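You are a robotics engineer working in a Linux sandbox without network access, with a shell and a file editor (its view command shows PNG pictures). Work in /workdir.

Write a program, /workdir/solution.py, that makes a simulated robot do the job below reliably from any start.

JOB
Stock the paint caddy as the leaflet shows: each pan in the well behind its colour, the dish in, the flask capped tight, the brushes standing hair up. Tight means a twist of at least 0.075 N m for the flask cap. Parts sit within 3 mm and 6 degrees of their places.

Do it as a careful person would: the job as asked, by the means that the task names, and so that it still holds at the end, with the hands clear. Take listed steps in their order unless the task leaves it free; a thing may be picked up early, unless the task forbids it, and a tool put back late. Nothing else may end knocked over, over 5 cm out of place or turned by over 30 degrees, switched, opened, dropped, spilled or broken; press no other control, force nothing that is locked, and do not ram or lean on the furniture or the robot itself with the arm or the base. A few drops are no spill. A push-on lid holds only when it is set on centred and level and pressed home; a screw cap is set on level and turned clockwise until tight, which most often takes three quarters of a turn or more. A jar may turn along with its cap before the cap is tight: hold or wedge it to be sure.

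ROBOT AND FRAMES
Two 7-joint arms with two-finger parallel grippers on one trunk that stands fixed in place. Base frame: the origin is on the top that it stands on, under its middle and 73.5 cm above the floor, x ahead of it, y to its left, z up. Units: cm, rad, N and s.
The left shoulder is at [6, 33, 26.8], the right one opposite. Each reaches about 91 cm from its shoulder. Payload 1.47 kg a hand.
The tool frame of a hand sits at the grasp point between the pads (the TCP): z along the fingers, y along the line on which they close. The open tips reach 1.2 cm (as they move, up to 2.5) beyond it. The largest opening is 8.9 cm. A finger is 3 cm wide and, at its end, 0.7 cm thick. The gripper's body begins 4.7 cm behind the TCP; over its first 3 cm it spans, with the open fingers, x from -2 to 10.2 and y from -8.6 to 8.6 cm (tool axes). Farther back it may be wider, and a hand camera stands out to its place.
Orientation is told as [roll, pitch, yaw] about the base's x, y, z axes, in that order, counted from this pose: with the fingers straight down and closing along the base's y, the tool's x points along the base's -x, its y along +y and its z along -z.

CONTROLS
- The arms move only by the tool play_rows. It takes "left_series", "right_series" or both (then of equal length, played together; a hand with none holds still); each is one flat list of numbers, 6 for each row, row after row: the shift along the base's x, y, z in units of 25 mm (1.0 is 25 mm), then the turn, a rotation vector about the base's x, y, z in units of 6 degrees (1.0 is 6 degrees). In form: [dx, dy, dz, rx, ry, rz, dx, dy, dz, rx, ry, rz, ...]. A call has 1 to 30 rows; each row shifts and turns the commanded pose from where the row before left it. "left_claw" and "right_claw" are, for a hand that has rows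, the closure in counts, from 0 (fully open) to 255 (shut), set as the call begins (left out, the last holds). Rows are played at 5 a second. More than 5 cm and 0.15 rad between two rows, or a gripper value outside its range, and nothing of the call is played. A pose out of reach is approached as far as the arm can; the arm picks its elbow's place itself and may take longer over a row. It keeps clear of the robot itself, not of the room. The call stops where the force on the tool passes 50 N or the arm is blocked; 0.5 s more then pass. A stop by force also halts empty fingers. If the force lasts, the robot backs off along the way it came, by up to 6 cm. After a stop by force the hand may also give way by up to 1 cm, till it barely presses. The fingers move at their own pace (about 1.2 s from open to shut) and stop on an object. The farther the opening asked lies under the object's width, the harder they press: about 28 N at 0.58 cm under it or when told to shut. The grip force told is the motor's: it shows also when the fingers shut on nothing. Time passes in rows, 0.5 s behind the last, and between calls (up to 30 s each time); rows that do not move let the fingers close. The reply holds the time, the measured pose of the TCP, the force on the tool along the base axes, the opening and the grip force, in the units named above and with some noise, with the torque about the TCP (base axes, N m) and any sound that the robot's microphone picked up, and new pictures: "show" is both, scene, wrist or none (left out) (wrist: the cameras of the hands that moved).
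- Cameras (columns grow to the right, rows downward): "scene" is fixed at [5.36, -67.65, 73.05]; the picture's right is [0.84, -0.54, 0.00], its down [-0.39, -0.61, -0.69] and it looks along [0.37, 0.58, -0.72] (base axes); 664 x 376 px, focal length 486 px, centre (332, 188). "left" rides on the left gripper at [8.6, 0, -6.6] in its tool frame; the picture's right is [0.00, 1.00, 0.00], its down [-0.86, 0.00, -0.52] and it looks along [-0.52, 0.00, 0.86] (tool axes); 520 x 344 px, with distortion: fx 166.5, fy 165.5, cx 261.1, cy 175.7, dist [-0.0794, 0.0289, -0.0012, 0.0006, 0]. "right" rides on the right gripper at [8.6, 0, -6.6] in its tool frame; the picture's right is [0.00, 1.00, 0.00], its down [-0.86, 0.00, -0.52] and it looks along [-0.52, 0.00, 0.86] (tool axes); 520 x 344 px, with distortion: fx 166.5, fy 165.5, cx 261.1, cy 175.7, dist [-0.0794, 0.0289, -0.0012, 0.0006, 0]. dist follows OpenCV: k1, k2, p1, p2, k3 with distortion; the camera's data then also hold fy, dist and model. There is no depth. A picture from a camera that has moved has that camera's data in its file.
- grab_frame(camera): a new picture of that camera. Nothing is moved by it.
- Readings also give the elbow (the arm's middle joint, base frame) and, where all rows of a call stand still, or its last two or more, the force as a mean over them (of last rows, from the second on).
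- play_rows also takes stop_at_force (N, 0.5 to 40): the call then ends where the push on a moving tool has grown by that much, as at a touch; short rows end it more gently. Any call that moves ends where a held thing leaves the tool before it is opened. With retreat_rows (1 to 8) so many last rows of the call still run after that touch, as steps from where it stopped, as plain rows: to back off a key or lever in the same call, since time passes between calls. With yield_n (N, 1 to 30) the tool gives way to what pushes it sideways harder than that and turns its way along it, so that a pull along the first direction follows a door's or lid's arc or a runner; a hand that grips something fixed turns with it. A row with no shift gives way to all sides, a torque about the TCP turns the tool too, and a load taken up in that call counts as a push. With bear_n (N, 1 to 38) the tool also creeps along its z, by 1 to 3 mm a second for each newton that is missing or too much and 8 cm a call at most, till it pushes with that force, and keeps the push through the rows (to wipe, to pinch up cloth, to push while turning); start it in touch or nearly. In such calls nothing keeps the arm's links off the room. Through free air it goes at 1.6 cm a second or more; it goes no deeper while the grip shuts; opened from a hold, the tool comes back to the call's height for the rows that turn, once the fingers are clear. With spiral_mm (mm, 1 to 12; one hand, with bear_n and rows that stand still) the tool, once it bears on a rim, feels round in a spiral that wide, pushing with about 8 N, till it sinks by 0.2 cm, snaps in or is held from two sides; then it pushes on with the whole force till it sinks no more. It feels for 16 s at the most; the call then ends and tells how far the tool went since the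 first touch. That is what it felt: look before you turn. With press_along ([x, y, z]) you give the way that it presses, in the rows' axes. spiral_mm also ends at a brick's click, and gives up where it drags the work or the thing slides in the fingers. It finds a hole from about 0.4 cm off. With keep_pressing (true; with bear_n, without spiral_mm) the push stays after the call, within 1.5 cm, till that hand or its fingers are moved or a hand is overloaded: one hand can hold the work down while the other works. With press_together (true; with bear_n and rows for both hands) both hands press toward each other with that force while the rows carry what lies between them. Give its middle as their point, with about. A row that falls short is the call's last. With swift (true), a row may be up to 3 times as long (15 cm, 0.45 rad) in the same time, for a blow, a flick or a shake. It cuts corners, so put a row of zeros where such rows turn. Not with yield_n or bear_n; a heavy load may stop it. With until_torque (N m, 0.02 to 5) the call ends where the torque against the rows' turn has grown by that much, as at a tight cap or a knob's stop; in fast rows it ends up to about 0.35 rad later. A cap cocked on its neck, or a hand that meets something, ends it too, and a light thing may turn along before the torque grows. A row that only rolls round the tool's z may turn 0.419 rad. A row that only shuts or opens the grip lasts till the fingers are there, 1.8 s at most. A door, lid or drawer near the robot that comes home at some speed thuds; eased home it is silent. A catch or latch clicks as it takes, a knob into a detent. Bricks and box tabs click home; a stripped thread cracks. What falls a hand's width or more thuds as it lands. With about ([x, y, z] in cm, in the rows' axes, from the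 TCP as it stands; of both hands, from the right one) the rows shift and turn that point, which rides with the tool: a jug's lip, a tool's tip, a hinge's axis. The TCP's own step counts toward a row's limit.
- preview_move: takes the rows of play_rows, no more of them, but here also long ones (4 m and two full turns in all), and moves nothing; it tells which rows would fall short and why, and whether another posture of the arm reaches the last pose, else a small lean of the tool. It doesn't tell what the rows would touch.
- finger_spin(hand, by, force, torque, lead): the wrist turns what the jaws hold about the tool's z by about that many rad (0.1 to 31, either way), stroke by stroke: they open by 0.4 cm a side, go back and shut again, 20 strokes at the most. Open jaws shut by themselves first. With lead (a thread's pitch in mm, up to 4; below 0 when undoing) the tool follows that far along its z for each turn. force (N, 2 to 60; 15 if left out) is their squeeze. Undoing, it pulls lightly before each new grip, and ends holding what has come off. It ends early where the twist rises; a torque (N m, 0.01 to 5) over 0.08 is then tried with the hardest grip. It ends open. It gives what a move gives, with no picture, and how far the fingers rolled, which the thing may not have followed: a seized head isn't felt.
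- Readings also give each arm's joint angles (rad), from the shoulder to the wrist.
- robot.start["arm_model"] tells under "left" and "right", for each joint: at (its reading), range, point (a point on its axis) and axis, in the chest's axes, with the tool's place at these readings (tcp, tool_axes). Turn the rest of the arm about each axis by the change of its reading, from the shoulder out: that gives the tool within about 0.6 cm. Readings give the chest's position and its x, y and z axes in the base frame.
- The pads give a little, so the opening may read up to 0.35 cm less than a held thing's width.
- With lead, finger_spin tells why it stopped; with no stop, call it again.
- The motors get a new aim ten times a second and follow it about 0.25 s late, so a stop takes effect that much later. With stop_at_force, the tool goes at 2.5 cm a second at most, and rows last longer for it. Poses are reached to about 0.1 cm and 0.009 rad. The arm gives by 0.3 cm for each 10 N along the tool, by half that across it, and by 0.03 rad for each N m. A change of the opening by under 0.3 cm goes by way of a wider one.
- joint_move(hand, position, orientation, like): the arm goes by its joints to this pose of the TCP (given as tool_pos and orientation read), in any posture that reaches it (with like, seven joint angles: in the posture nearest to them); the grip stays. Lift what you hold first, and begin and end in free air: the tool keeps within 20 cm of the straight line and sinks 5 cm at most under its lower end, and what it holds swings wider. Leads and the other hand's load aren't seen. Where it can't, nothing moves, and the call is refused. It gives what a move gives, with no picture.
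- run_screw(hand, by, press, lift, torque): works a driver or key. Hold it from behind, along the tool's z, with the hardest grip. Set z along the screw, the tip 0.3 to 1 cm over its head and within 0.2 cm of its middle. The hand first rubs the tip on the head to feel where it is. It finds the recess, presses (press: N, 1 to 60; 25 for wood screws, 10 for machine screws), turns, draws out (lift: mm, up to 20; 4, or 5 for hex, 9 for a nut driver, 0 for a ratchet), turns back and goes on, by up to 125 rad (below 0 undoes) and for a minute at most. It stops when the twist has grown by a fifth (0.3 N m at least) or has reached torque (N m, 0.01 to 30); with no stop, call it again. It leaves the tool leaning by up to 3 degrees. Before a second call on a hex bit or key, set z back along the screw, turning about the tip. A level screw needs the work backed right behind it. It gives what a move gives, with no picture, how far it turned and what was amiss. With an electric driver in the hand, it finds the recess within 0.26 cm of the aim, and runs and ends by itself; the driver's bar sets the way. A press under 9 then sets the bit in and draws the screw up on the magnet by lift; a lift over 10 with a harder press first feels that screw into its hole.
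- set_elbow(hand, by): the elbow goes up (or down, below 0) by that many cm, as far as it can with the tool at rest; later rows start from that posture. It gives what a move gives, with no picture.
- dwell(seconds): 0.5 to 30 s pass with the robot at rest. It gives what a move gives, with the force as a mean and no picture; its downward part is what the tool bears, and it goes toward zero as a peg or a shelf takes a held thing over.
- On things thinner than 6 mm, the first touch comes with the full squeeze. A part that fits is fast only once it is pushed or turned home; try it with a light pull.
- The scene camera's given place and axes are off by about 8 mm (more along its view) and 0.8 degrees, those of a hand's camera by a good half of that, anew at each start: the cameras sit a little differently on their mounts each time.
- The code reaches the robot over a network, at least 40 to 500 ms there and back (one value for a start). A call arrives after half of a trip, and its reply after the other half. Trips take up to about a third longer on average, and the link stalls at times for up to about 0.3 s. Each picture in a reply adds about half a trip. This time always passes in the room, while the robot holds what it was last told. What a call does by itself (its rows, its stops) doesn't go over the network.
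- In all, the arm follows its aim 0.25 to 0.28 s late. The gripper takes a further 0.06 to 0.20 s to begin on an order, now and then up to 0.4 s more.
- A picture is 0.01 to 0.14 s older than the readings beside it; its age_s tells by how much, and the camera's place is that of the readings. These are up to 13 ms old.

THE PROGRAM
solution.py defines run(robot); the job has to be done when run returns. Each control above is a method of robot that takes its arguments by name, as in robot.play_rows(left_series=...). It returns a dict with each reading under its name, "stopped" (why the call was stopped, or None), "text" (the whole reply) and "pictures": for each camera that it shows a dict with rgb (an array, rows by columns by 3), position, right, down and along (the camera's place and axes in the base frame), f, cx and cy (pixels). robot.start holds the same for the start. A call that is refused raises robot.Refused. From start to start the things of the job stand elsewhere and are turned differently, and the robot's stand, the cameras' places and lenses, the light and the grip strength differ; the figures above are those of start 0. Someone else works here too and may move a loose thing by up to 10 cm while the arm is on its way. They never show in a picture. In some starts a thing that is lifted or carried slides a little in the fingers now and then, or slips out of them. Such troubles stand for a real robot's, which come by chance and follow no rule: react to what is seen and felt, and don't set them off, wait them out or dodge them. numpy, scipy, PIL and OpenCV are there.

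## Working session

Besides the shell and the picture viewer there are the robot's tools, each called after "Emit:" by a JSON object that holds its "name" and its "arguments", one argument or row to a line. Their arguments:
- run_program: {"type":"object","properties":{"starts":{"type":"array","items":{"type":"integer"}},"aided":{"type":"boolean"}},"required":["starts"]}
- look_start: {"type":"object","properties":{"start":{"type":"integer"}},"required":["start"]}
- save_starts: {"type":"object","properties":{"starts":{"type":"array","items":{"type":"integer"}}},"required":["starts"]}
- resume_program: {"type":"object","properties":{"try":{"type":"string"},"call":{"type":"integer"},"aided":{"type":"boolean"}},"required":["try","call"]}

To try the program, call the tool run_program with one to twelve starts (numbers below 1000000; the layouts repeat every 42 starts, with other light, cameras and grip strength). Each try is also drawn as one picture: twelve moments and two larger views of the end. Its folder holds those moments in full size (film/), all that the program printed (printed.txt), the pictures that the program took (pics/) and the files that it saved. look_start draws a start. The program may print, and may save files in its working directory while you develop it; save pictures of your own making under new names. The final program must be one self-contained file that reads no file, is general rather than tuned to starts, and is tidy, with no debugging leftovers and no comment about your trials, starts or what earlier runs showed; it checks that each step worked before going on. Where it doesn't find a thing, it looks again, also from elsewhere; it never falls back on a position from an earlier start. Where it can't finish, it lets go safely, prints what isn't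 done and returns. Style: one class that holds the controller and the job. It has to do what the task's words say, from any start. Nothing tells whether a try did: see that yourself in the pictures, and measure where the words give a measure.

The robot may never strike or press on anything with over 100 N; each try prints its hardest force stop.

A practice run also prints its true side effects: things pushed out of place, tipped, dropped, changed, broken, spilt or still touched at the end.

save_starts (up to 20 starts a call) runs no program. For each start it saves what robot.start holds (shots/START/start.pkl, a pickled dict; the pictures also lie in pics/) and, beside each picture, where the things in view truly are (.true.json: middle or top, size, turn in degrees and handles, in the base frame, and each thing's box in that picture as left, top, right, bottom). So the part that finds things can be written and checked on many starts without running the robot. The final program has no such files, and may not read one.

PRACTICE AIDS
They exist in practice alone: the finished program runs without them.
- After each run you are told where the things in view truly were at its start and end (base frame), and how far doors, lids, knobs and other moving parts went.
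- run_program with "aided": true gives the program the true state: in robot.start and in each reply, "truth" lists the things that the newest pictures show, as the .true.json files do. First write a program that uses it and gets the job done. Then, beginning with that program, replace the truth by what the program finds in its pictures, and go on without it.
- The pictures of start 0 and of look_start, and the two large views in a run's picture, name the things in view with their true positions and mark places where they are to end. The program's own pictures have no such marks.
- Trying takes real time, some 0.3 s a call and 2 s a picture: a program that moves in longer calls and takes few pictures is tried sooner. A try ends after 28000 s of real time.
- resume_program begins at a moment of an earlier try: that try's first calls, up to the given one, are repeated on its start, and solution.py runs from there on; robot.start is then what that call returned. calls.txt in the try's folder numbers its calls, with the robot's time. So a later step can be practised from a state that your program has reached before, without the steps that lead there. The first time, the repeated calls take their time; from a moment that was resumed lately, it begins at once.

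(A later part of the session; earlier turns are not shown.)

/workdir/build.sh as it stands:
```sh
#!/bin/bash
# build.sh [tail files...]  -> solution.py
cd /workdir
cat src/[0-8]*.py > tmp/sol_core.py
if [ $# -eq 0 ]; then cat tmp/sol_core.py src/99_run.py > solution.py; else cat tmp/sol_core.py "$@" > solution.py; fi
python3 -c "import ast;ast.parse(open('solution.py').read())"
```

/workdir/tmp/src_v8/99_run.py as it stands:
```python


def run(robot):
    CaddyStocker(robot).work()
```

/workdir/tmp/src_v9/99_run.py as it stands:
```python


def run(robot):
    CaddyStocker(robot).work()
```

Emit:
{"name": "run_program", "arguments": {
  "starts": [196,203,43],
  "aided": true
}}

```text
start 196: the program ran to its end; ended at 423 s after 231 calls; force stops 0; side effects: none; picture: runs/031_start196/film.png
truly, at the start (base frame, cm): paint caddy middle [29.3, -3.7, 1.4], turned -87.0 degrees; yellow paint pan middle [35.7, -26.3, 0.7], turned -78.0 degrees; orange paint pan middle [15.2, -31.9, 0.7], turned -75.0 degrees; red paint pan middle [41.7, -19.1, 0.7], turned -8.0 degrees; pink paint pan middle [14.1, -15.7, 0.7], turned -127.0 degrees; purple paint pan middle [39.8, -34.7, 0.7], turned -85.0 degrees; blue paint pan middle [29.8, -27.9, 0.7], turned -113.0 degrees; teal paint pan middle [22.8, -34.3, 0.7], turned -60.0 degrees; green paint pan middle [48.1, -25.0, 0.7], turned -85.0 degrees; beige paint pan middle [16.6, -9.8, 0.7], turned -96.0 degrees; brown paint pan middle [41.3, -30.1, 0.7], turned -116.0 degrees; grey paint pan middle [20.0, -25.0, 0.7], turned -82.0 degrees; black paint pan middle [27.4, -23.3, 0.7], turned -112.0 degrees; mixing dish middle [42.7, -12.5, 0.9], turned -102.0 degrees; square water flask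 middle [42.5, -4.4, 3.1], turned -100.0 degrees; thin red brush middle [33.8, 18.1, 1.7], turned -107.0 degrees
truly, at the end (base frame, cm): paint caddy middle [29.3, -3.8, 1.4], turned -87.0 degrees; yellow paint pan middle [35.7, -26.3, 0.7], turned -78.0 degrees; orange paint pan middle [15.2, -31.9, 0.7], turned -75.0 degrees; red paint pan middle [41.7, -19.1, 0.7], turned -8.0 degrees; pink paint pan middle [14.1, -15.7, 0.7], turned -127.0 degrees; purple paint pan middle [39.8, -34.7, 0.7], turned -85.0 degrees; blue paint pan middle [29.8, -27.9, 0.7], turned -113.0 degrees; teal paint pan middle [22.8, -34.3, 0.7], turned -60.0 degrees; green paint pan middle [48.1, -25.0, 0.7], turned -85.0 degrees; beige paint pan middle [16.6, -9.8, 0.7], turned -96.0 degrees; brown paint pan middle [41.3, -30.1, 0.7], turned -116.0 degrees; grey paint pan middle [20.0, -25.0, 0.7], turned -82.0 degrees; black paint pan middle [27.4, -23.3, 0.7], turned -112.0 degrees; mixing dish middle [42.7, -12.5, 0.9], turned -102.0 degrees; square water flask middle [42.5, -4.4, 3.1], turned -100.0 degrees; thin red brush middle [34.4, 7.1, 8.6], turned -162.0 degrees

start 203: the program ran to its end; ended at 439 s after 243 calls; force stops 0; side effects: none; picture: runs/031_start203/film.png
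truly, at the start (base frame, cm): paint caddy middle [24.4, -23.3, 1.4], turned -90.0 degrees; yellow paint pan middle [34.8, -46.2, 0.7], turned -87.0 degrees; orange paint pan middle [17.0, -40.5, 0.7], turned 3.0 degrees; red paint pan middle [45.8, -41.2, 0.7], turned -56.0 degrees; pink paint pan middle [27.5, -48.6, 0.7], turned -97.0 degrees; purple paint pan middle [48.1, -52.0, 0.7], turned -95.0 degrees; blue paint pan middle [23.3, -42.3, 0.7], turned 23.0 degrees; teal paint pan middle [23.4, -53.7, 0.7], turned -86.0 degrees; green paint pan middle [41.8, -47.1, 0.7], turned -115.0 degrees; beige paint pan middle [29.2, -42.9, 0.7], turned -99.0 degrees; brown paint pan middle [37.4, -53.3, 0.7], turned 166.0 degrees; grey paint pan middle [9.7, -46.2, 0.7], turned -113.0 degrees; black paint pan middle [34.5, -40.4, 0.7], turned -88.0 degrees; mixing dish middle [41.9, -34.9, 0.9], turned -95.0 degrees; square water flask middle [41.1, -23.3, 3.1], turned 8.0 degrees; thin red brush middle [21.5, -1.1, 1.7], turned -89.0 degrees
truly, at the end (base frame, cm): paint caddy middle [24.2, -23.3, 1.4], turned -90.0 degrees; yellow paint pan middle [34.8, -46.2, 0.7], turned -87.0 degrees; orange paint pan middle [17.0, -40.5, 0.7], turned 3.0 degrees; red paint pan middle [45.8, -41.2, 0.7], turned -56.0 degrees; pink paint pan middle [27.5, -48.6, 0.7], turned -97.0 degrees; purple paint pan middle [48.1, -52.0, 0.7], turned -95.0 degrees; blue paint pan middle [23.3, -42.3, 0.7], turned 23.0 degrees; teal paint pan middle [23.4, -53.7, 0.7], turned -86.0 degrees; green paint pan middle [41.8, -47.1, 0.7], turned -115.0 degrees; beige paint pan middle [29.2, -42.9, 0.7], turned -99.0 degrees; brown paint pan middle [37.4, -53.3, 0.7], turned 166.0 degrees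; grey paint pan middle [9.7, -46.2, 0.7], turned -113.0 degrees; black paint pan middle [34.5, -40.4, 0.7], turned -88.0 degrees; mixing dish middle [41.9, -34.9, 0.9], turned -95.0 degrees; square water flask middle [41.1, -23.3, 3.1], turned 8.0 degrees; thin red brush middle [29.8, -12.8, 8.6], turned -166.0 degrees

start 43: the program ran to its end; ended at 387 s after 216 calls; force stops 0; side effects: none; picture: runs/031_start43/film.png
truly, at the start (base frame, cm): paint caddy middle [27.2, -2.4, 1.4], turned 95.0 degrees; yellow paint pan middle [34.5, -27.3, 0.7], turned -124.0 degrees; red paint pan middle [41.9, -21.5, 0.7], turned -92.0 degrees; pink paint pan middle [26.8, -27.5, 0.7], turned -96.0 degrees; purple paint pan middle [49.0, -23.1, 0.7], turned -123.0 degrees; blue paint pan middle [22.5, -22.2, 0.7], turned -88.0 degrees; teal paint pan middle [25.8, -34.5, 0.7], turned -101.0 degrees; green paint pan middle [41.2, -30.6, 0.7], turned -123.0 degrees; beige paint pan middle [27.6, -19.5, 0.7], turned -82.0 degrees; brown paint pan middle [31.1, -34.2, 0.7], turned -83.0 degrees; grey paint pan middle [16.1, -21.2, 0.7], turned -63.0 degrees; black paint pan middle [36.7, -22.5, 0.7], turned -95.0 degrees; mixing dish middle [42.2, -12.5, 0.9], turned -98.0 degrees; square water flask middle [41.0, -3.9, 3.1], turned -83.0 degrees; thin red brush middle [25.1, 19.6, 1.7], turned -94.0 degrees; medium blue brush middle [24.9, 16.0, 1.8], turned -94.0 degrees
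truly, at the end (base frame, cm): paint caddy middle [27.1, -2.5, 1.4], turned 95.0 degrees; yellow paint pan middle [34.5, -27.3, 0.7], turned -124.0 degrees; orange paint pan middle [11.5, -25.8, 0.7], turned -73.0 degrees; red paint pan middle [41.9, -21.5, 0.7], turned -92.0 degrees; pink paint pan middle [26.8, -27.5, 0.7], turned -96.0 degrees; purple paint pan middle [49.0, -23.1, 0.7], turned -123.0 degrees; blue paint pan middle [22.5, -22.2, 0.7], turned -88.0 degrees; teal paint pan middle [25.8, -34.5, 0.7], turned -101.0 degrees; green paint pan middle [41.2, -30.6, 0.7], turned -123.0 degrees; beige paint pan middle [27.6, -19.5, 0.7], turned -82.0 degrees; brown paint pan middle [31.1, -34.2, 0.7], turned -83.0 degrees; grey paint pan middle [16.1, -21.2, 0.7], turned -63.0 degrees; black paint pan middle [36.7, -22.5, 0.7], turned -95.0 degrees; mixing dish middle [42.2, -12.5, 0.9], turned -98.0 degrees; square water flask middle [41.0, -3.9, 3.1], turned -83.0 degrees; thin red brush middle [22.3, -13.5, 8.6], turned 138.0 degrees
```

```bash
cd /workdir/runs; for s in 196 203 43; do echo "== $s"; grep -hE "LEAN|FORCE|FINAL|STOP|SOUND|FAILED|lower|placed|CRASH" 031_start$s/dbg.txt | sed -E 's/array\(//g; s/^\[[0-9]+ [0-9]+s\] +//; s/ brush//; s/he force on.*//; s/ sc [0-9.]+ [0-9.]+//' | cut -c1-110 | awk '/FORCE|lower|FINAL/{printf "\n"} {sub(/^LEAN [a-z]+ /,""); printf "%s | ", $0}'; echo; done
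```

```text
== 196

lower True err [ 0.07 -0.01  0.03] pitch 1.06   | w 1.86 [0.39 0.31] | 
FORCE 0.06 | w 1.86 [-1.67 -0.83] | w 1.07 [-1.66  0.44] | w 1.86 [0.64 0.25] | 
FORCE -0.06 | w 1.88 [ 0.51 -0.28] | placed black True 1 sc 0.47 miss 0.25 seat [35.12 -4.97  8.6 ] [] | 
lower True err [ 0.05 -0.04  0.23] pitch 1.06 PRESS  | w 1.69 [ 0.13 -0.76] | 
FORCE 0.06 | w 1.70 [ 0.   -0.08] | 
FORCE -0.06 | w 1.66 [3.46 0.72] | w 0.89 [3.21 0.78] | w 1.69 [0.   0.09] | placed blue True 1 sc 0.54 miss 0.27 seat [34.77  1.02  8.6 ] [] | 
lower True err [ 0.03 -0.    0.21] pitch 1.07   | w 1.50 [-0.29  0.06] TRUE [-0.13  0.02] 0 | 
FORCE 0.06 | w 1.48 [-2.59  0.04] TRUE [-0.43  0.  ] 2 | w 0.68 [-2.57 -0.2 ] TRUE [-0.43  0.  ] 3 | w 1.47 [0.   0.12] TRUE [-0.03  0.02] 0 | 
FORCE -0.06 | w 1.48 [3.16 0.19] TRUE [ 0.27 -0.06] 3 | w 0.67 [ 3.2  -0.37] TRUE [ 0.27 -0.06] 3 | w 1.46 [ 2.91 -0.62] TRUE [ 0.27 -0.06] 3 | w 0.69 [2.86 0.24] TRUE [0.27 0.04] 3 | w 1.48 [ 0.   -0.06] TRUE [-0.03  0.02] 0 | 
FORCE 0.06 | w 1.49 [-0.66  1.87] TRUE [-0.14  0.22] 2 | w 0.67 [-0.62  0.69] TRUE [-0.14  0.12] 1 | w 1.47 [0.54 0.67] TRUE [-0.03  0.02] 1 | 
FORCE -0.06 | w 1.48 [ 3.73 -0.  ] TRUE [ 0.37 -0.06] 4 | w 0.68 [4.02 0.04] TRUE [ 0.37 -0.06] 4 | w 1.48 [0.   0.25] TRUE [-0.13  0.02] 0 | placed red True 1 sc 0.61 miss 0.25 seat [34.41  6.94  8.6 ] [([34.4, 7.1, 8.6], -162.0, 0)] | 
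FINAL black 0.4 deg [] | 
FINAL blue 0.3 deg [] | 
FINAL red 0.6 deg [([34.4, 7.1, 8.6], -162.0, 0)] | 
== 203

lower True err [ 0.1  -0.05  0.04] pitch 1.08   | w 1.95 [0.57 0.09] | 
FORCE 0.06 | w 1.98 [-3.44 -0.55] | w 1.04 [-2.28  0.39] | w 1.95 [ 0.29 -0.05] | 
FORCE -0.06 | w 1.98 [0.58 0.31] | placed black True 1 sc 0.56 miss 0.26 seat [ 29.89 -24.87   8.6 ] [] | 
lower True err [ 0.07 -0.01 -0.12] pitch 1.08 PRESS  | w 1.71 [0.29 0.66] | 
FORCE 0.06 | w 1.67 [0.29 0.64] | 
FORCE -0.06 | w 1.68 [3.16 0.66] | w 0.89 [2.3  0.87] | w 1.69 [ 0.57 -0.18] | placed blue True 1 sc 0.51 miss 0.37 seat [ 29.8  -18.82   8.6 ] [] | 
lower True err [ 0.06 -0.12 -0.22] pitch 1.08 PRESS  | w 1.47 [-1.72  2.14] TRUE [-0.3   0.19] 2 | w 0.64 [-2.    0.17] TRUE [-0.3  -0.11] 2 | w 1.48 [0.  0.5] TRUE [-0.1  -0.01] 0 | 
FORCE 0.06 | w 1.49 [1.72 0.74] TRUE [0.1  0.09] 2 | w 0.68 [ 1.43 -0.04] TRUE [ 0.1  -0.11] 1 | w 1.47 [0.   0.27] TRUE [-0.1  -0.01] 0 | 
FORCE -0.06 | w 1.50 [3.15 0.46] TRUE [ 0.3  -0.01] 3 | w 0.68 [3.15 0.2 ] TRUE [ 0.3  -0.01] 3 | w 1.47 [3.72 0.39] TRUE [ 0.3  -0.01] 3 | w 0.68 [3.43 0.35] TRUE [ 0.3  -0.01] 3 | w 1.51 [0.28 0.76] TRUE [-0.1  -0.01] 0 | 
FORCE 0.06 | w 1.46 [-0.29  0.6 ] TRUE [-0.1  -0.01] 0 | 
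FORCE -0.06 | w 1.48 [ 2.58 -1.83] TRUE [ 0.2  -0.21] 3 | w 0.68 [ 2.29 -0.66] TRUE [ 0.2  -0.11] 2 | w 1.49 [-0.29 -1.26] TRUE [-0.1  -0.21] 2 | w 0.67 [-0.29 -0.4 ] TRUE [-0.1  -0.21] 1 | w 1.45 [0.57 0.3 ] TRUE [ 0.   -0.01] 0 | placed red True 1 sc 0.55 miss 0.29 seat [ 29.62 -12.74   8.6 ] [([29.8, -12.8, 8.6], -166.0, 0)] | 
FINAL black 0.3 deg [] | 
FINAL blue 0.3 deg [] | 
FINAL red 0.0 deg [([29.8, -12.8, 8.6], -166.0, 0)] | 
== 43

lower True err [-0.03  0.03  0.21] pitch 1.07   | w 1.94 [0.24 0.4 ] | 
FORCE 0.06 | w 1.95 [0.62 0.99] | 
FORCE -0.06 | w 1.94 [0.88 0.56] | placed black True 1 sc 0.55 miss 0.28 seat [21.35 -1.45  8.6 ] [] | 
lower True err [-0.06  0.02  0.07] pitch 1.07   | w 1.68 [0.3  0.55] | 
FORCE 0.06 | w 1.68 [0.47 0.67] | 
FORCE -0.06 | w 1.68 [3.63 0.94] | w 0.89 [3.23 0.94] | w 1.70 [0.3  0.33] | placed blue True 1 sc 0.48 miss 0.37 seat [21.88 -7.39  8.6 ] [] | 
lower True err [ 0.05 -0.07  0.28] pitch 1.07 PRESS  | w 1.51 [0.63 0.12] TRUE [ 0.02 -0.02] 0 | 
FORCE 0.06 | w 1.47 [0.47 0.45] TRUE [ 0.02 -0.02] 0 | 
FORCE -0.06 | w 1.46 [ 0.63 -0.18] TRUE [ 0.08 -0.1 ] 0 | 
FORCE 0.06 | w 1.50 [-2.39  0.47] TRUE [-0.25  0.03] 3 | w 0.70 [-2.7  -0.05] TRUE [-0.28 -0.11] 3 | w 1.45 [0.47 0.37] TRUE [ 0.02 -0.02] 0 | 
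FORCE -0.06 | w 1.50 [4.   1.56] TRUE [0.49 0.19] 3 | w 0.68 [ 3.89 -0.18] TRUE [ 0.44 -0.09] 3 | w 1.48 [0.87 0.24] TRUE [ 0.16 -0.04] 0 | placed red True 1 sc 0.48 miss 0.24 seat [ 22.41 -13.37   8.6 ] [([22.3, -13.5, 8.6], 138.0, 0)] | 
FINAL black 0.3 deg [] | 
FINAL blue 0.4 deg [] | 
FINAL red 0.6 deg [([22.3, -13.5, 8.6], 138.0, 0)] | 
```

```bash
cd /workdir && ./build.sh && cp solution.py tmp/solution_run032.py && rm -rf tmp/src_v9 && cp -r src tmp/src_v9 && awk 'length>120' solution.py | wc -l && grep -n "^class \|print(\|open(" solution.py; diff tmp/solution_run028.py solution.py
```

```text
0
937:class CaddyStocker:
1582:            print(f"The robot refused a move: {refusal}")
1590:                print(f"Not done: the {thing.name} is not {wanted}.")
337c337
< def brush_shape(radius):
---
> def brush_shape(radius, spacing=0.3):
344c344,345
<                  levels((0.62, 13.75, None), (0.76, 14.35, None), (0.52, 15.1, None), (0.08, 16, None)))
---
>                  levels((0.62, 13.75, None), (0.76, 14.35, None), (0.52, 15.1, None), (0.08, 16, None)),
>                  spacing=spacing)
808a810,819
> def fit_lean(views, brush, seat, screens):
>     """The pose of a brush that stands or leans in its hole.
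> 
>     A lean toward the camera shows only in the rims of the ferrule, so the long edges are thinned out.
>     """
>     shape = brush_shape(brush.widths[0] / 2, spacing=1.5)
>     poses = [nudged(seat, UP, spin=lean) for lean in shift_grid(0.08, 0.005)]
>     return scan_shape(views, shape, [seat, *poses], np.zeros((1, 3)), screens, toll=0.03)
> 
> 
1466c1477
<     def let_go(self, hand):
---
>     def let_go(self, hand, thing):
1469c1480
<         thing, arm.load, width = arm.load, None, max(arm.grasp.width, self.opening(hand))
---
>         arm.load, width = None, max(arm.grasp.width, self.opening(hand))
1482c1493
<             self.let_go(hand)
---
>             self.let_go(hand, thing)
1496a1508,1519
>     def straighten(self, hand, brush):
>         """While a brush leans in its hole between the open jaws, take hold again, turn it upright and let go."""
>         seat, screens = self.seat(brush), self.screens(brush)
>         for _ in range(5):
>             if lean_of(fit_lean([self.look(hand)], brush, seat, screens)) < 0.025:
>                 return
>             self.grip(hand, 0)
>             if self.holds(hand, brush):
>                 leaning = fit_lean([self.look(hand)], brush, seat, screens)
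>                 self.move(hand, [stance_of(seat @ inverse(leaning) @ self.arms[hand].aim)], stop_at_force=8)
>             self.let_go(hand, brush)
> 
1502c1525
<             self.let_go(hand)
---
>             self.let_go(hand, thing)
1504a1528,1529
>             if thing.kind == "brush":
>                 self.straighten(hand, thing)
```

```bash
cd /workdir && ls runs/028_start200/pics/*.png | sed 's/.*\///; s/.png//; s/_right/r/; s/_left/l/' | tr '\n' ' '; echo; grep -n "finger_spin" runs/028_start200/calls.txt
```

```text
000l 000r 000_scene 006r 009r 013r 016r 020r 024r 027r 031r 035r 038r 042r 046r 053l 058l 063l 069l 073l 076l 080l 083l 093r 101r 105r 108r 111r 119r 127r 130r 133r 137r 144r 147r 152r 158r 166r 172r 175r 179r 186r 192r 199r 202r 207r 213r 221r 226r 229r 234r 240r 248r 254r 258r 262r 268r 276r 281r 284r 288r 295r 302r 308r 311r 316r 322r 327r 334r 337r 341r 351r 354r 358r 364r 372r 377r 380r 384r 390r 397r 403r 406r 410r 417r 424r 429r 432r 436r 443r 450r 456r 459r 463r 470r 476r 480r 483r 486r 489r 495r 498r 503r 509r 514r 518r 521r 524r 528r 534r 537r 539r 545r 550r 555r 558r 561r 564r 570r 573r 578r 584r 588r 591r 594r 597r 603r 606r 612r 618r 623r 627r 630r 633r 636r 643r 646r 648r 654r 658r 661r 664r 667r 673r 676r 678r 685r 690r 694r 697r 700r 703r 709r 712r 714r 717r 721r 724r 727r 735r 742r 747r 750r 753r 756r 759r 762r 765r 768r 773r 776r 781r 788r 795r 799r 802r 806r 816r 825l 828l 832l 838l 843l 846l 853l 859l 865l 868l 872l 878l 884r 887r 890r 893r 
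755:755 1355.1 s finger_spin
756:756 1401.3 s finger_spin
757:757 1413.9 s finger_spin
```

View /workdir/runs/028_start200/film.png

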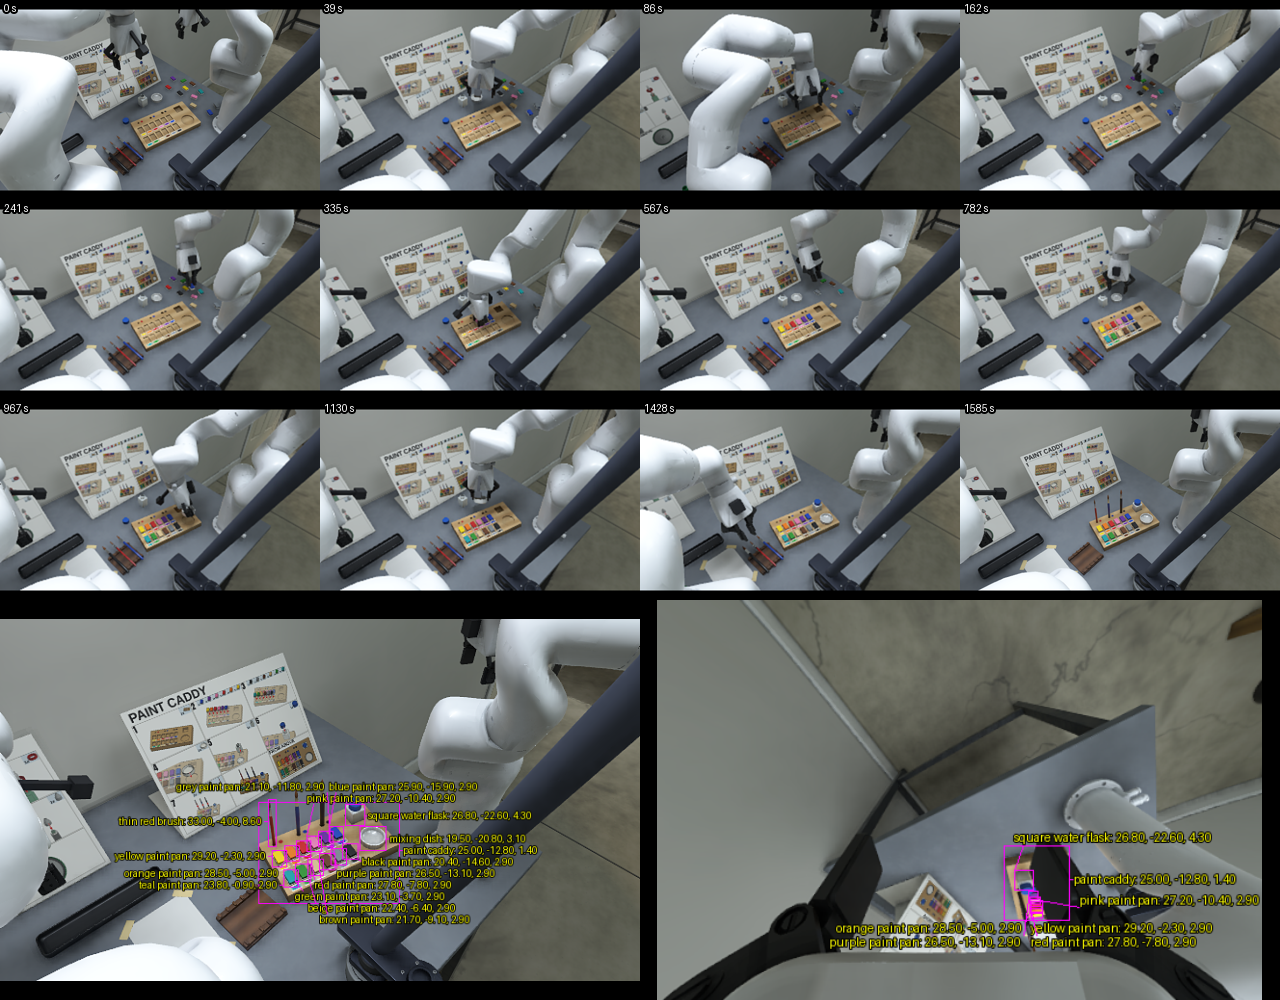

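```bash
cd /workdir && cmp solution.py tmp/solution_run032.py && wc -l solution.py && python3 -c "import ast;ast.parse(open('solution.py').read())" && ls runs | tail -5
```

```text
1594 solution.py
030_start203
030_start43
031_start196
031_start203
031_start43
```

Emit:
{"name": "run_program", "arguments": {
  "starts": [205,206,207,208,209,210,211,212,213,214],
  "aided": false
}}

```text
start 205: the program ran to its end; ended at 1009 s after 456 calls; force stops 0; side effects: none; picture: runs/032_start205/film.png
truly, at the start (base frame, cm): paint caddy middle [27.8, -9.5, 1.4], turned -91.0 degrees; yellow paint pan middle [33.2, -32.1, 0.7], turned 49.0 degrees; orange paint pan middle [17.1, -38.3, 0.7], turned -52.0 degrees; red paint pan middle [40.7, -24.5, 0.7], turned -111.0 degrees; pink paint pan middle [16.1, -20.4, 0.7], turned -64.0 degrees; purple paint pan middle [43.0, -39.3, 0.7], turned -103.0 degrees; blue paint pan middle [18.8, -28.3, 0.7], turned -75.0 degrees; teal paint pan middle [27.2, -36.7, 0.7], turned -104.0 degrees; green paint pan middle [42.2, -35.4, 0.7], turned -91.0 degrees; beige paint pan middle [25.6, -26.2, 0.7], turned -106.0 degrees; brown paint pan middle [35.8, -39.3, 0.7], turned -75.0 degrees; grey paint pan middle [27.6, -32.2, 0.7], turned -87.0 degrees; black paint pan middle [39.1, -29.8, 0.7], turned -83.0 degrees; mixing dish middle [41.8, -17.3, 0.9], turned -86.0 degrees; square water flask middle [42.1, -8.1, 3.1], turned -94.0 degrees; thin red brush middle [26.5, 11.5, 1.7], turned -100.0 degrees
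truly, at the end (base frame, cm): paint caddy middle [28.0, -9.6, 1.4], turned -92.0 degrees; yellow paint pan middle [30.0, 1.6, 2.9], turned 88.0 degrees; orange paint pan middle [29.9, -1.2, 2.9], turned 89.0 degrees; red paint pan middle [29.8, -4.0, 2.9], turned 88.0 degrees; pink paint pan middle [29.7, -6.8, 2.9], turned -92.0 degrees; purple paint pan middle [29.6, -9.6, 2.9], turned 88.0 degrees; blue paint pan middle [29.5, -12.4, 2.9], turned -92.0 degrees; teal paint pan middle [24.4, 1.7, 2.9], turned -91.0 degrees; green paint pan middle [24.3, -1.0, 2.9], turned 88.0 degrees; beige paint pan middle [24.2, -3.9, 2.9], turned -92.0 degrees; brown paint pan middle [24.2, -6.6, 2.9], turned 89.0 degrees; grey paint pan middle [24.1, -9.4, 2.9], turned 88.0 degrees; black paint pan middle [24.0, -12.2, 2.9], turned 88.0 degrees; mixing dish middle [24.2, -18.5, 3.1], turned 148.0 degrees; square water flask middle [31.8, -18.8, 4.3], turned -2.0 degrees; thin red brush middle [34.1, 0.8, 8.6], turned -168.0 degrees

start 206: the program ran to its end; ended at 1006 s after 458 calls; force stops 0; side effects: none; picture: runs/032_start206/film.png
truly, at the start (base frame, cm): paint caddy middle [27.5, -4.5, 1.4], turned -83.0 degrees; yellow paint pan middle [33.4, -26.7, 0.7], turned -74.0 degrees; red paint pan middle [41.9, -22.3, 0.7], turned -153.0 degrees; pink paint pan middle [27.8, -27.3, 0.7], turned -86.0 degrees; purple paint pan middle [46.3, -34.1, 0.7], turned -86.0 degrees; blue paint pan middle [18.2, -21.6, 0.7], turned -88.0 degrees; teal paint pan middle [21.3, -32.1, 0.7], turned -92.0 degrees; green paint pan middle [44.2, -28.1, 0.7], turned -67.0 degrees; beige paint pan middle [27.3, -22.8, 0.7], turned -83.0 degrees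; brown paint pan middle [38.7, -27.2, 0.7], turned -98.0 degrees; grey paint pan middle [32.4, -31.3, 0.7], turned -96.0 degrees; black paint pan middle [37.0, -22.6, 0.7], turned -98.0 degrees; mixing dish middle [42.1, -13.4, 0.9], turned 111.0 degrees; square water flask middle [44.0, -1.3, 3.1], turned -7.0 degrees; thin red brush middle [24.7, 18.6, 1.7], turned -99.0 degrees; medium blue brush middle [24.2, 15.0, 1.8], turned -99.0 degrees
truly, at the end (base frame, cm): paint caddy middle [27.5, -4.6, 1.4], turned -83.0 degrees; yellow paint pan middle [27.6, 6.7, 2.9], turned 97.0 degrees; orange paint pan middle [28.0, 3.9, 2.9], turned 97.0 degrees; red paint pan middle [28.3, 1.2, 2.9], turned -82.0 degrees; pink paint pan middle [28.8, -1.6, 2.9], turned -83.0 degrees; purple paint pan middle [29.0, -4.3, 2.9], turned -83.0 degrees; blue paint pan middle [29.5, -7.2, 2.9], turned -83.0 degrees; teal paint pan middle [22.1, 6.0, 2.9], turned 96.0 degrees; green paint pan middle [22.5, 3.2, 2.9], turned 98.0 degrees; beige paint pan middle [22.8, 0.5, 2.9], turned -83.0 degrees; brown paint pan middle [23.2, -2.3, 2.9], turned -83.0 degrees; grey paint pan middle [23.5, -5.1, 2.9], turned -83.0 degrees; black paint pan middle [23.8, -7.9, 2.9], turned 97.0 degrees; mixing dish middle [25.1, -14.1, 3.1], turned 177.0 degrees; square water flask middle [32.7, -13.1, 4.3], turned 98.0 degrees; thin red brush middle [31.7, 6.6, 8.6], turned -158.0 degrees

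start 207: the program ran to its end; ended at 1067 s after 544 calls; force stops 0; side effects: none; picture: runs/032_start207/film.png
truly, at the start (base frame, cm): paint caddy middle [23.9, -2.7, 1.4], turned -86.0 degrees; yellow paint pan middle [34.7, -26.6, 0.7], turned -88.0 degrees; orange paint pan middle [15.1, -27.1, 0.7], turned -86.0 degrees; red paint pan middle [37.5, -20.0, 0.7], turned -86.0 degrees; pink paint pan middle [26.5, -28.7, 0.7], turned -93.0 degrees; purple paint pan middle [40.5, -34.2, 0.7], turned 9.0 degrees; blue paint pan middle [23.7, -21.3, 0.7], turned 174.0 degrees; teal paint pan middle [21.0, -33.0, 0.7], turned -90.0 degrees; green paint pan middle [28.6, -34.3, 0.7], turned -92.0 degrees; beige paint pan middle [28.4, -23.4, 0.7], turned -95.0 degrees; brown paint pan middle [39.8, -29.4, 0.7], turned -108.0 degrees; grey paint pan middle [20.5, -28.2, 0.7], turned -78.0 degrees; black paint pan middle [33.1, -22.3, 0.7], turned 172.0 degrees; mixing dish middle [42.4, -11.4, 0.9], turned 65.0 degrees; square water flask middle [43.8, -2.6, 3.1], turned -88.0 degrees; thin red brush middle [34.5, 18.4, 1.7], turned -100.0 degrees
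truly, at the end (base frame, cm): paint caddy middle [23.9, -2.3, 1.4], turned -86.0 degrees; yellow paint pan middle [24.8, 9.0, 2.9], turned -86.0 degrees; orange paint pan middle [25.0, 6.2, 2.9], turned 94.0 degrees; red paint pan middle [25.1, 3.4, 2.9], turned -86.0 degrees; pink paint pan middle [25.3, 0.6, 2.9], turned 94.0 degrees; purple paint pan middle [25.5, -2.2, 2.9], turned 94.0 degrees; blue paint pan middle [25.6, -5.0, 2.9], turned -87.0 degrees; teal paint pan middle [19.2, 8.6, 2.9], turned 95.0 degrees; green paint pan middle [19.4, 5.8, 2.9], turned -86.0 degrees; beige paint pan middle [19.6, 3.1, 2.9], turned 94.0 degrees; brown paint pan middle [19.8, 0.3, 2.9], turned 94.0 degrees; grey paint pan middle [20.0, -2.5, 2.9], turned -86.0 degrees; black paint pan middle [20.1, -5.3, 2.9], turned -86.0 degrees; mixing dish middle [20.9, -11.5, 3.1], turned 10.0 degrees; square water flask middle [28.6, -11.2, 4.3], turned -176.0 degrees; thin red brush middle [28.7, 8.2, 8.6], turned -159.0 degrees

start 208: the program ran to its end; ended at 1056 s after 513 calls; force stops 0; side effects: none; picture: runs/032_start208/film.png
truly, at the start (base frame, cm): paint caddy middle [25.2, -1.8, 1.4], turned -89.0 degrees; yellow paint pan middle [41.0, -18.3, 0.7], turned -92.0 degrees; orange paint pan middle [16.6, -28.5, 0.7], turned -67.0 degrees; red paint pan middle [35.8, -28.1, 0.7], turned -128.0 degrees; pink paint pan middle [24.3, -32.0, 0.7], turned -86.0 degrees; purple paint pan middle [43.8, -33.7, 0.7], turned 154.0 degrees; blue paint pan middle [23.3, -21.2, 0.7], turned 159.0 degrees; teal paint pan middle [27.4, -28.1, 0.7], turned -80.0 degrees; green paint pan middle [44.1, -27.6, 0.7], turned -80.0 degrees; beige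 paint pan middle [29.7, -21.7, 0.7], turned -90.0 degrees; brown paint pan middle [43.7, -22.7, 0.7], turned -122.0 degrees; grey paint pan middle [16.5, -19.0, 0.7], turned -76.0 degrees; black paint pan middle [35.1, -19.5, 0.7], turned -115.0 degrees; mixing dish middle [38.3, -11.0, 0.9], turned -96.0 degrees; square water flask middle [44.3, -2.6, 3.1], turned -92.0 degrees; thin red brush middle [33.7, 19.6, 1.7], turned -96.0 degrees
truly, at the end (base frame, cm): paint caddy middle [25.3, -1.9, 1.4], turned -91.0 degrees; yellow paint pan middle [27.0, 9.2, 2.9], turned 90.0 degrees; orange paint pan middle [26.9, 6.4, 2.9], turned 89.0 degrees; red paint pan middle [27.0, 3.7, 2.9], turned 90.0 degrees; pink paint pan middle [27.0, 0.8, 2.9], turned 90.0 degrees; purple paint pan middle [26.9, -2.0, 2.9], turned -90.0 degrees; blue paint pan middle [26.9, -4.8, 2.9], turned -91.0 degrees; teal paint pan middle [21.4, 9.3, 2.9], turned -91.0 degrees; green paint pan middle [21.4, 6.5, 2.9], turned 89.0 degrees; beige paint pan middle [21.3, 3.7, 2.9], turned -90.0 degrees; brown paint pan middle [21.4, 0.9, 2.9], turned -90.0 degrees; grey paint pan middle [21.3, -2.0, 2.9], turned -91.0 degrees; black paint pan middle [21.2, -4.7, 2.9], turned 90.0 degrees; mixing dish middle [21.7, -11.1, 3.1], turned -9.0 degrees; square water flask middle [29.3, -11.1, 4.3], turned 180.0 degrees; thin red brush middle [31.1, 8.6, 8.6], turned -165.0 degrees

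start 209: the program ran to its end; ended at 1112 s after 498 calls; force stops 0; side effects: none; picture: runs/032_start209/film.png
truly, at the start (base frame, cm): paint caddy middle [29.8, -6.0, 1.4], turned -90.0 degrees; yellow paint pan middle [34.7, -28.0, 0.7], turned 114.0 degrees; orange paint pan middle [17.7, -32.8, 0.7], turned -119.0 degrees; red paint pan middle [43.6, -22.0, 0.7], turned -92.0 degrees; pink paint pan middle [28.7, -28.5, 0.7], turned -87.0 degrees; purple paint pan middle [49.3, -32.5, 0.7], turned 31.0 degrees; teal paint pan middle [25.4, -32.4, 0.7], turned -103.0 degrees; green paint pan middle [41.6, -31.2, 0.7], turned -61.0 degrees; beige paint pan middle [28.2, -23.6, 0.7], turned -88.0 degrees; brown paint pan middle [46.1, -26.2, 0.7], turned -102.0 degrees; grey paint pan middle [20.1, -24.7, 0.7], turned -76.0 degrees; black paint pan middle [33.9, -23.2, 0.7], turned -93.0 degrees; mixing dish middle [44.3, -14.4, 0.9], turned -97.0 degrees; square water flask middle [46.2, -4.8, 3.1], turned -70.0 degrees; thin red brush middle [30.4, 16.2, 1.7], turned -91.0 degrees; medium blue brush middle [30.4, 12.5, 1.8], turned -91.0 degrees
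truly, at the end (base frame, cm): paint caddy middle [29.7, -5.9, 1.4], turned -90.0 degrees; yellow paint pan middle [31.4, 5.2, 2.9], turned -90.0 degrees; orange paint pan middle [31.4, 2.5, 2.9], turned 90.0 degrees; red paint pan middle [31.3, -0.4, 2.9], turned 90.0 degrees; pink paint pan middle [31.4, -3.1, 2.9], turned 90.0 degrees; purple paint pan middle [31.4, -5.9, 2.9], turned -90.0 degrees; blue paint pan middle [31.4, -8.8, 2.9], turned -90.0 degrees; teal paint pan middle [25.8, 5.3, 2.9], turned -90.0 degrees; green paint pan middle [25.8, 2.5, 2.9], turned 90.0 degrees; beige paint pan middle [25.7, -0.3, 2.9], turned 90.0 degrees; brown paint pan middle [25.8, -3.1, 2.9], turned 90.0 degrees; grey paint pan middle [25.8, -6.0, 2.9], turned -90.0 degrees; black paint pan middle [25.8, -8.7, 2.9], turned 90.0 degrees; mixing dish middle [26.3, -15.1, 3.1], turned 145.0 degrees; square water flask middle [33.8, -15.1, 4.3], turned 91.0 degrees; thin red brush middle [35.4, 4.5, 8.6], turned -165.0 degrees

start 210: the program ran to its end; ended at 919 s after 484 calls; force stops 0; side effects: none; picture: runs/032_start210/film.png
truly, at the start (base frame, cm): paint caddy middle [25.7, -3.6, 1.4], turned 103.0 degrees; yellow paint pan middle [34.2, -27.6, 0.7], turned -88.0 degrees; orange paint pan middle [15.5, -26.5, 0.7], turned -84.0 degrees; red paint pan middle [45.5, -18.6, 0.7], turned -44.0 degrees; pink paint pan middle [27.5, -26.5, 0.7], turned -88.0 degrees; purple paint pan middle [44.9, -32.6, 0.7], turned -108.0 degrees; blue paint pan middle [18.3, -21.5, 0.7], turned -84.0 degrees; teal paint pan middle [16.4, -32.7, 0.7], turned -83.0 degrees; green paint pan middle [40.9, -18.9, 0.7], turned -3.0 degrees; beige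 paint pan middle [28.2, -22.2, 0.7], turned -97.0 degrees; brown paint pan middle [37.1, -31.7, 0.7], turned -97.0 degrees; grey paint pan middle [11.2, -20.4, 0.7], turned -116.0 degrees; black paint pan middle [39.3, -24.4, 0.7], turned -95.0 degrees; mixing dish middle [42.3, -10.1, 0.9], turned -101.0 degrees; square water flask middle [46.0, -2.1, 3.1], turned -116.0 degrees; thin red brush middle [37.6, 19.9, 1.7], turned -92.0 degrees
truly, at the end (base frame, cm): paint caddy middle [25.8, -3.2, 1.4], turned 101.0 degrees; yellow paint pan middle [26.4, -14.5, 2.9], turned -79.0 degrees; orange paint pan middle [25.9, -11.7, 2.9], turned -79.0 degrees; red paint pan middle [25.3, -9.0, 2.9], turned 101.0 degrees; pink paint pan middle [24.8, -6.2, 2.9], turned 101.0 degrees; purple paint pan middle [24.2, -3.5, 2.9], turned 102.0 degrees; blue paint pan middle [23.6, -0.8, 2.9], turned -78.0 degrees; teal paint pan middle [31.9, -13.4, 2.9], turned 101.0 degrees; green paint pan middle [31.3, -10.6, 2.9], turned -79.0 degrees; beige paint pan middle [30.8, -7.9, 2.9], turned -79.0 degrees; brown paint pan middle [30.2, -5.1, 2.9], turned 101.0 degrees; grey paint pan middle [29.7, -2.4, 2.9], turned -79.0 degrees; black paint pan middle [29.1, 0.3, 2.9], turned 101.0 degrees; mixing dish middle [27.4, 6.5, 3.1], turned -58.0 degrees; square water flask middle [19.9, 4.9, 4.3], turned -168.0 degrees; thin red brush middle [22.2, -14.6, 8.6], turned 142.0 degrees

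start 211: the program ran to its end; ended at 1132 s after 538 calls; force stops 0; side effects: none; picture: runs/032_start211/film.png
truly, at the start (base frame, cm): paint caddy middle [27.2, -2.4, 1.4], turned 95.0 degrees; yellow paint pan middle [34.5, -27.3, 0.7], turned -124.0 degrees; red paint pan middle [41.9, -21.5, 0.7], turned -92.0 degrees; pink paint pan middle [26.8, -27.5, 0.7], turned -96.0 degrees; purple paint pan middle [49.0, -23.1, 0.7], turned -123.0 degrees; blue paint pan middle [22.5, -22.2, 0.7], turned -88.0 degrees; teal paint pan middle [25.8, -34.5, 0.7], turned -101.0 degrees; green paint pan middle [41.2, -30.6, 0.7], turned -123.0 degrees; beige paint pan middle [27.6, -19.5, 0.7], turned -82.0 degrees; brown paint pan middle [31.1, -34.2, 0.7], turned -83.0 degrees; grey paint pan middle [16.1, -21.2, 0.7], turned -63.0 degrees; black paint pan middle [36.7, -22.5, 0.7], turned -95.0 degrees; mixing dish middle [42.2, -12.6, 0.9], turned -98.0 degrees; square water flask middle [41.0, -3.9, 3.1], turned -83.0 degrees; thin red brush middle [25.1, 19.6, 1.7], turned -94.0 degrees; medium blue brush middle [24.9, 16.0, 1.8], turned -94.0 degrees
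truly, at the end (base frame, cm): paint caddy middle [27.2, -2.4, 1.4], turned 95.0 degrees; yellow paint pan middle [26.6, -13.7, 2.9], turned -85.0 degrees; orange paint pan middle [26.4, -10.9, 2.9], turned 95.0 degrees; red paint pan middle [26.1, -8.1, 2.9], turned -85.0 degrees; pink paint pan middle [25.8, -5.3, 2.9], turned -85.0 degrees; purple paint pan middle [25.6, -2.5, 2.9], turned -85.0 degrees; blue paint pan middle [25.4, 0.2, 2.9], turned -85.0 degrees; teal paint pan middle [32.2, -13.2, 2.9], turned -85.0 degrees; green paint pan middle [32.0, -10.5, 2.9], turned 95.0 degrees; beige paint pan middle [31.7, -7.7, 2.9], turned 95.0 degrees; brown paint pan middle [31.4, -4.9, 2.9], turned 95.0 degrees; grey paint pan middle [31.2, -2.1, 2.9], turned 95.0 degrees; black paint pan middle [31.0, 0.8, 2.9], turned 95.0 degrees; mixing dish middle [30.0, 7.0, 3.1], turned -91.0 degrees; square water flask middle [22.4, 6.3, 4.3], turned -175.0 degrees; thin red brush middle [22.5, -13.4, 8.6], turned 139.0 degrees

start 212: the program ran to its end; ended at 1041 s after 546 calls; force stops 0; side effects: none; picture: runs/032_start212/film.png
truly, at the start (base frame, cm): paint caddy middle [24.8, -3.4, 1.4], turned -97.0 degrees; yellow paint pan middle [34.9, -28.5, 0.7], turned -80.0 degrees; orange paint pan middle [22.5, -31.4, 0.7], turned -101.0 degrees; red paint pan middle [45.8, -19.9, 0.7], turned -99.0 degrees; pink paint pan middle [29.4, -27.1, 0.7], turned -95.0 degrees; purple paint pan middle [52.1, -25.9, 0.7], turned -90.0 degrees; blue paint pan middle [11.6, -16.3, 0.7], turned -87.0 degrees; teal paint pan middle [28.1, -33.8, 0.7], turned -41.0 degrees; green paint pan middle [40.5, -27.1, 0.7], turned -76.0 degrees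; beige paint pan middle [17.8, -21.1, 0.7], turned -80.0 degrees; brown paint pan middle [40.2, -32.2, 0.7], turned -61.0 degrees; grey paint pan middle [30.1, -21.4, 0.7], turned -106.0 degrees; black paint pan middle [38.8, -22.4, 0.7], turned 113.0 degrees; mixing dish middle [42.9, -13.2, 0.9], turned -114.0 degrees; square water flask middle [43.8, -5.4, 3.1], turned -113.0 degrees; thin red brush middle [35.3, 20.4, 1.7], turned -90.0 degrees
truly, at the end (base frame, cm): paint caddy middle [24.5, -3.9, 1.4], turned -96.0 degrees; yellow paint pan middle [27.4, 7.1, 2.9], turned 84.0 degrees; orange paint pan middle [27.1, 4.3, 2.9], turned -96.0 degrees; red paint pan middle [26.7, 1.5, 2.9], turned 84.0 degrees; pink paint pan middle [26.4, -1.2, 2.9], turned -96.0 degrees; purple paint pan middle [26.1, -4.0, 2.9], turned 84.0 degrees; blue paint pan middle [25.8, -6.9, 2.9], turned -96.0 degrees; teal paint pan middle [21.7, 7.7, 2.9], turned 84.0 degrees; green paint pan middle [21.4, 4.9, 2.9], turned 83.0 degrees; beige paint pan middle [21.2, 2.2, 2.9], turned -96.0 degrees; brown paint pan middle [20.9, -0.6, 2.9], turned 83.0 degrees; grey paint pan middle [20.6, -3.4, 2.9], turned 83.0 degrees; black paint pan middle [20.3, -6.2, 2.9], turned -96.0 degrees; mixing dish middle [20.0, -12.6, 3.1], turned 27.0 degrees; square water flask middle [27.6, -13.4, 4.3], turned 174.0 degrees; thin red brush middle [31.4, 5.9, 8.6], turned -171.0 degrees

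start 213: the program ran to its end; ended at 902 s after 480 calls; force stops 0; side effects: none; picture: runs/032_start213/film.png
truly, at the start (base frame, cm): paint caddy middle [27.6, -3.1, 1.4], turned -90.0 degrees; yellow paint pan middle [34.0, -27.9, 0.7], turned -79.0 degrees; red paint pan middle [45.2, -21.4, 0.7], turned 10.0 degrees; pink paint pan middle [28.1, -26.8, 0.7], turned 17.0 degrees; purple paint pan middle [44.8, -34.5, 0.7], turned -93.0 degrees; teal paint pan middle [21.7, -33.2, 0.7], turned -87.0 degrees; green paint pan middle [48.7, -27.4, 0.7], turned -68.0 degrees; beige paint pan middle [20.4, -20.7, 0.7], turned -115.0 degrees; brown paint pan middle [37.9, -32.9, 0.7], turned -111.0 degrees; grey paint pan middle [26.7, -31.4, 0.7], turned -88.0 degrees; black paint pan middle [40.1, -21.2, 0.7], turned -96.0 degrees; mixing dish middle [42.9, -10.4, 0.9], turned -36.0 degrees; square water flask middle [44.0, -2.8, 3.1], turned -90.0 degrees; thin red brush middle [24.1, 17.3, 1.7], turned -90.0 degrees; medium blue brush middle [24.1, 13.7, 1.8], turned -90.0 degrees; thick black brush middle [24.1, 20.9, 1.9], turned -90.0 degrees
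truly, at the end (base frame, cm): paint caddy middle [27.5, -3.1, 1.4], turned -90.0 degrees; yellow paint pan middle [29.1, 8.0, 2.9], turned 90.0 degrees; orange paint pan middle [29.1, 5.2, 2.9], turned 90.0 degrees; red paint pan middle [29.1, 2.5, 2.9], turned 90.0 degrees; pink paint pan middle [29.1, -0.3, 2.9], turned 90.0 degrees; purple paint pan middle [29.1, -3.1, 2.9], turned -90.0 degrees; blue paint pan middle [29.1, -5.9, 2.9], turned -90.0 degrees; teal paint pan middle [23.4, 8.0, 2.9], turned 90.0 degrees; green paint pan middle [23.5, 5.2, 2.9], turned -90.0 degrees; beige paint pan middle [23.6, 2.4, 2.9], turned -90.0 degrees; brown paint pan middle [23.6, -0.4, 2.9], turned 90.0 degrees; grey paint pan middle [23.6, -3.1, 2.9], turned -90.0 degrees; black paint pan middle [23.6, -5.9, 2.9], turned 90.0 degrees; mixing dish middle [24.0, -12.2, 3.1], turned -127.0 degrees; square water flask middle [31.7, -12.2, 4.3], turned 92.0 degrees; thin red brush middle [33.2, 7.5, 8.6], turned -168.0 degrees

start 214: the program ran to its end; ended at 895 s after 493 calls; force stops 0; side effects: none; picture: runs/032_start214/film.png
truly, at the start (base frame, cm): paint caddy middle [25.9, -12.9, 1.4], turned -80.0 degrees; yellow paint pan middle [34.3, -37.4, 0.7], turned -92.0 degrees; orange paint pan middle [13.8, -44.4, 0.7], turned -17.0 degrees; red paint pan middle [45.9, -34.0, 0.7], turned -86.0 degrees; pink paint pan middle [27.0, -37.2, 0.7], turned -85.0 degrees; purple paint pan middle [39.8, -44.0, 0.7], turned -84.0 degrees; blue paint pan middle [17.3, -33.1, 0.7], turned 105.0 degrees; teal paint pan middle [21.2, -43.2, 0.7], turned -75.0 degrees; green paint pan middle [39.4, -33.6, 0.7], turned -92.0 degrees; beige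 paint pan middle [26.8, -31.9, 0.7], turned -113.0 degrees; brown paint pan middle [47.8, -40.4, 0.7], turned -119.0 degrees; grey paint pan middle [9.2, -23.8, 0.7], turned -96.0 degrees; black paint pan middle [32.9, -30.4, 0.7], turned -111.0 degrees; mixing dish middle [43.5, -23.7, 0.9], turned -26.0 degrees; square water flask middle [39.6, -11.8, 3.1], turned -109.0 degrees; thin red brush middle [32.4, 9.3, 1.7], turned -95.0 degrees
truly, at the end (base frame, cm): paint caddy middle [26.0, -13.0, 1.4], turned -81.0 degrees; yellow paint pan middle [25.7, -1.7, 2.9], turned 100.0 degrees; orange paint pan middle [26.1, -4.5, 2.9], turned 99.0 degrees; red paint pan middle [26.6, -7.3, 2.9], turned 99.0 degrees; pink paint pan middle [27.1, -10.0, 2.9], turned -81.0 degrees; purple paint pan middle [27.5, -12.7, 2.9], turned 99.0 degrees; blue paint pan middle [28.0, -15.5, 2.9], turned 99.0 degrees; teal paint pan middle [20.2, -2.6, 2.9], turned 99.0 degrees; green paint pan middle [20.6, -5.3, 2.9], turned 99.0 degrees; beige paint pan middle [21.1, -8.2, 2.9], turned 99.0 degrees; brown paint pan middle [21.6, -10.9, 2.9], turned 99.0 degrees; grey paint pan middle [22.0, -13.7, 2.9], turned -81.0 degrees; black paint pan middle [22.4, -16.4, 2.9], turned -81.0 degrees; mixing dish middle [24.0, -22.6, 3.1], turned 102.0 degrees; square water flask middle [31.5, -21.3, 4.3], turned 11.0 degrees; thin red brush middle [29.8, -1.7, 8.6], turned -155.0 degrees
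```

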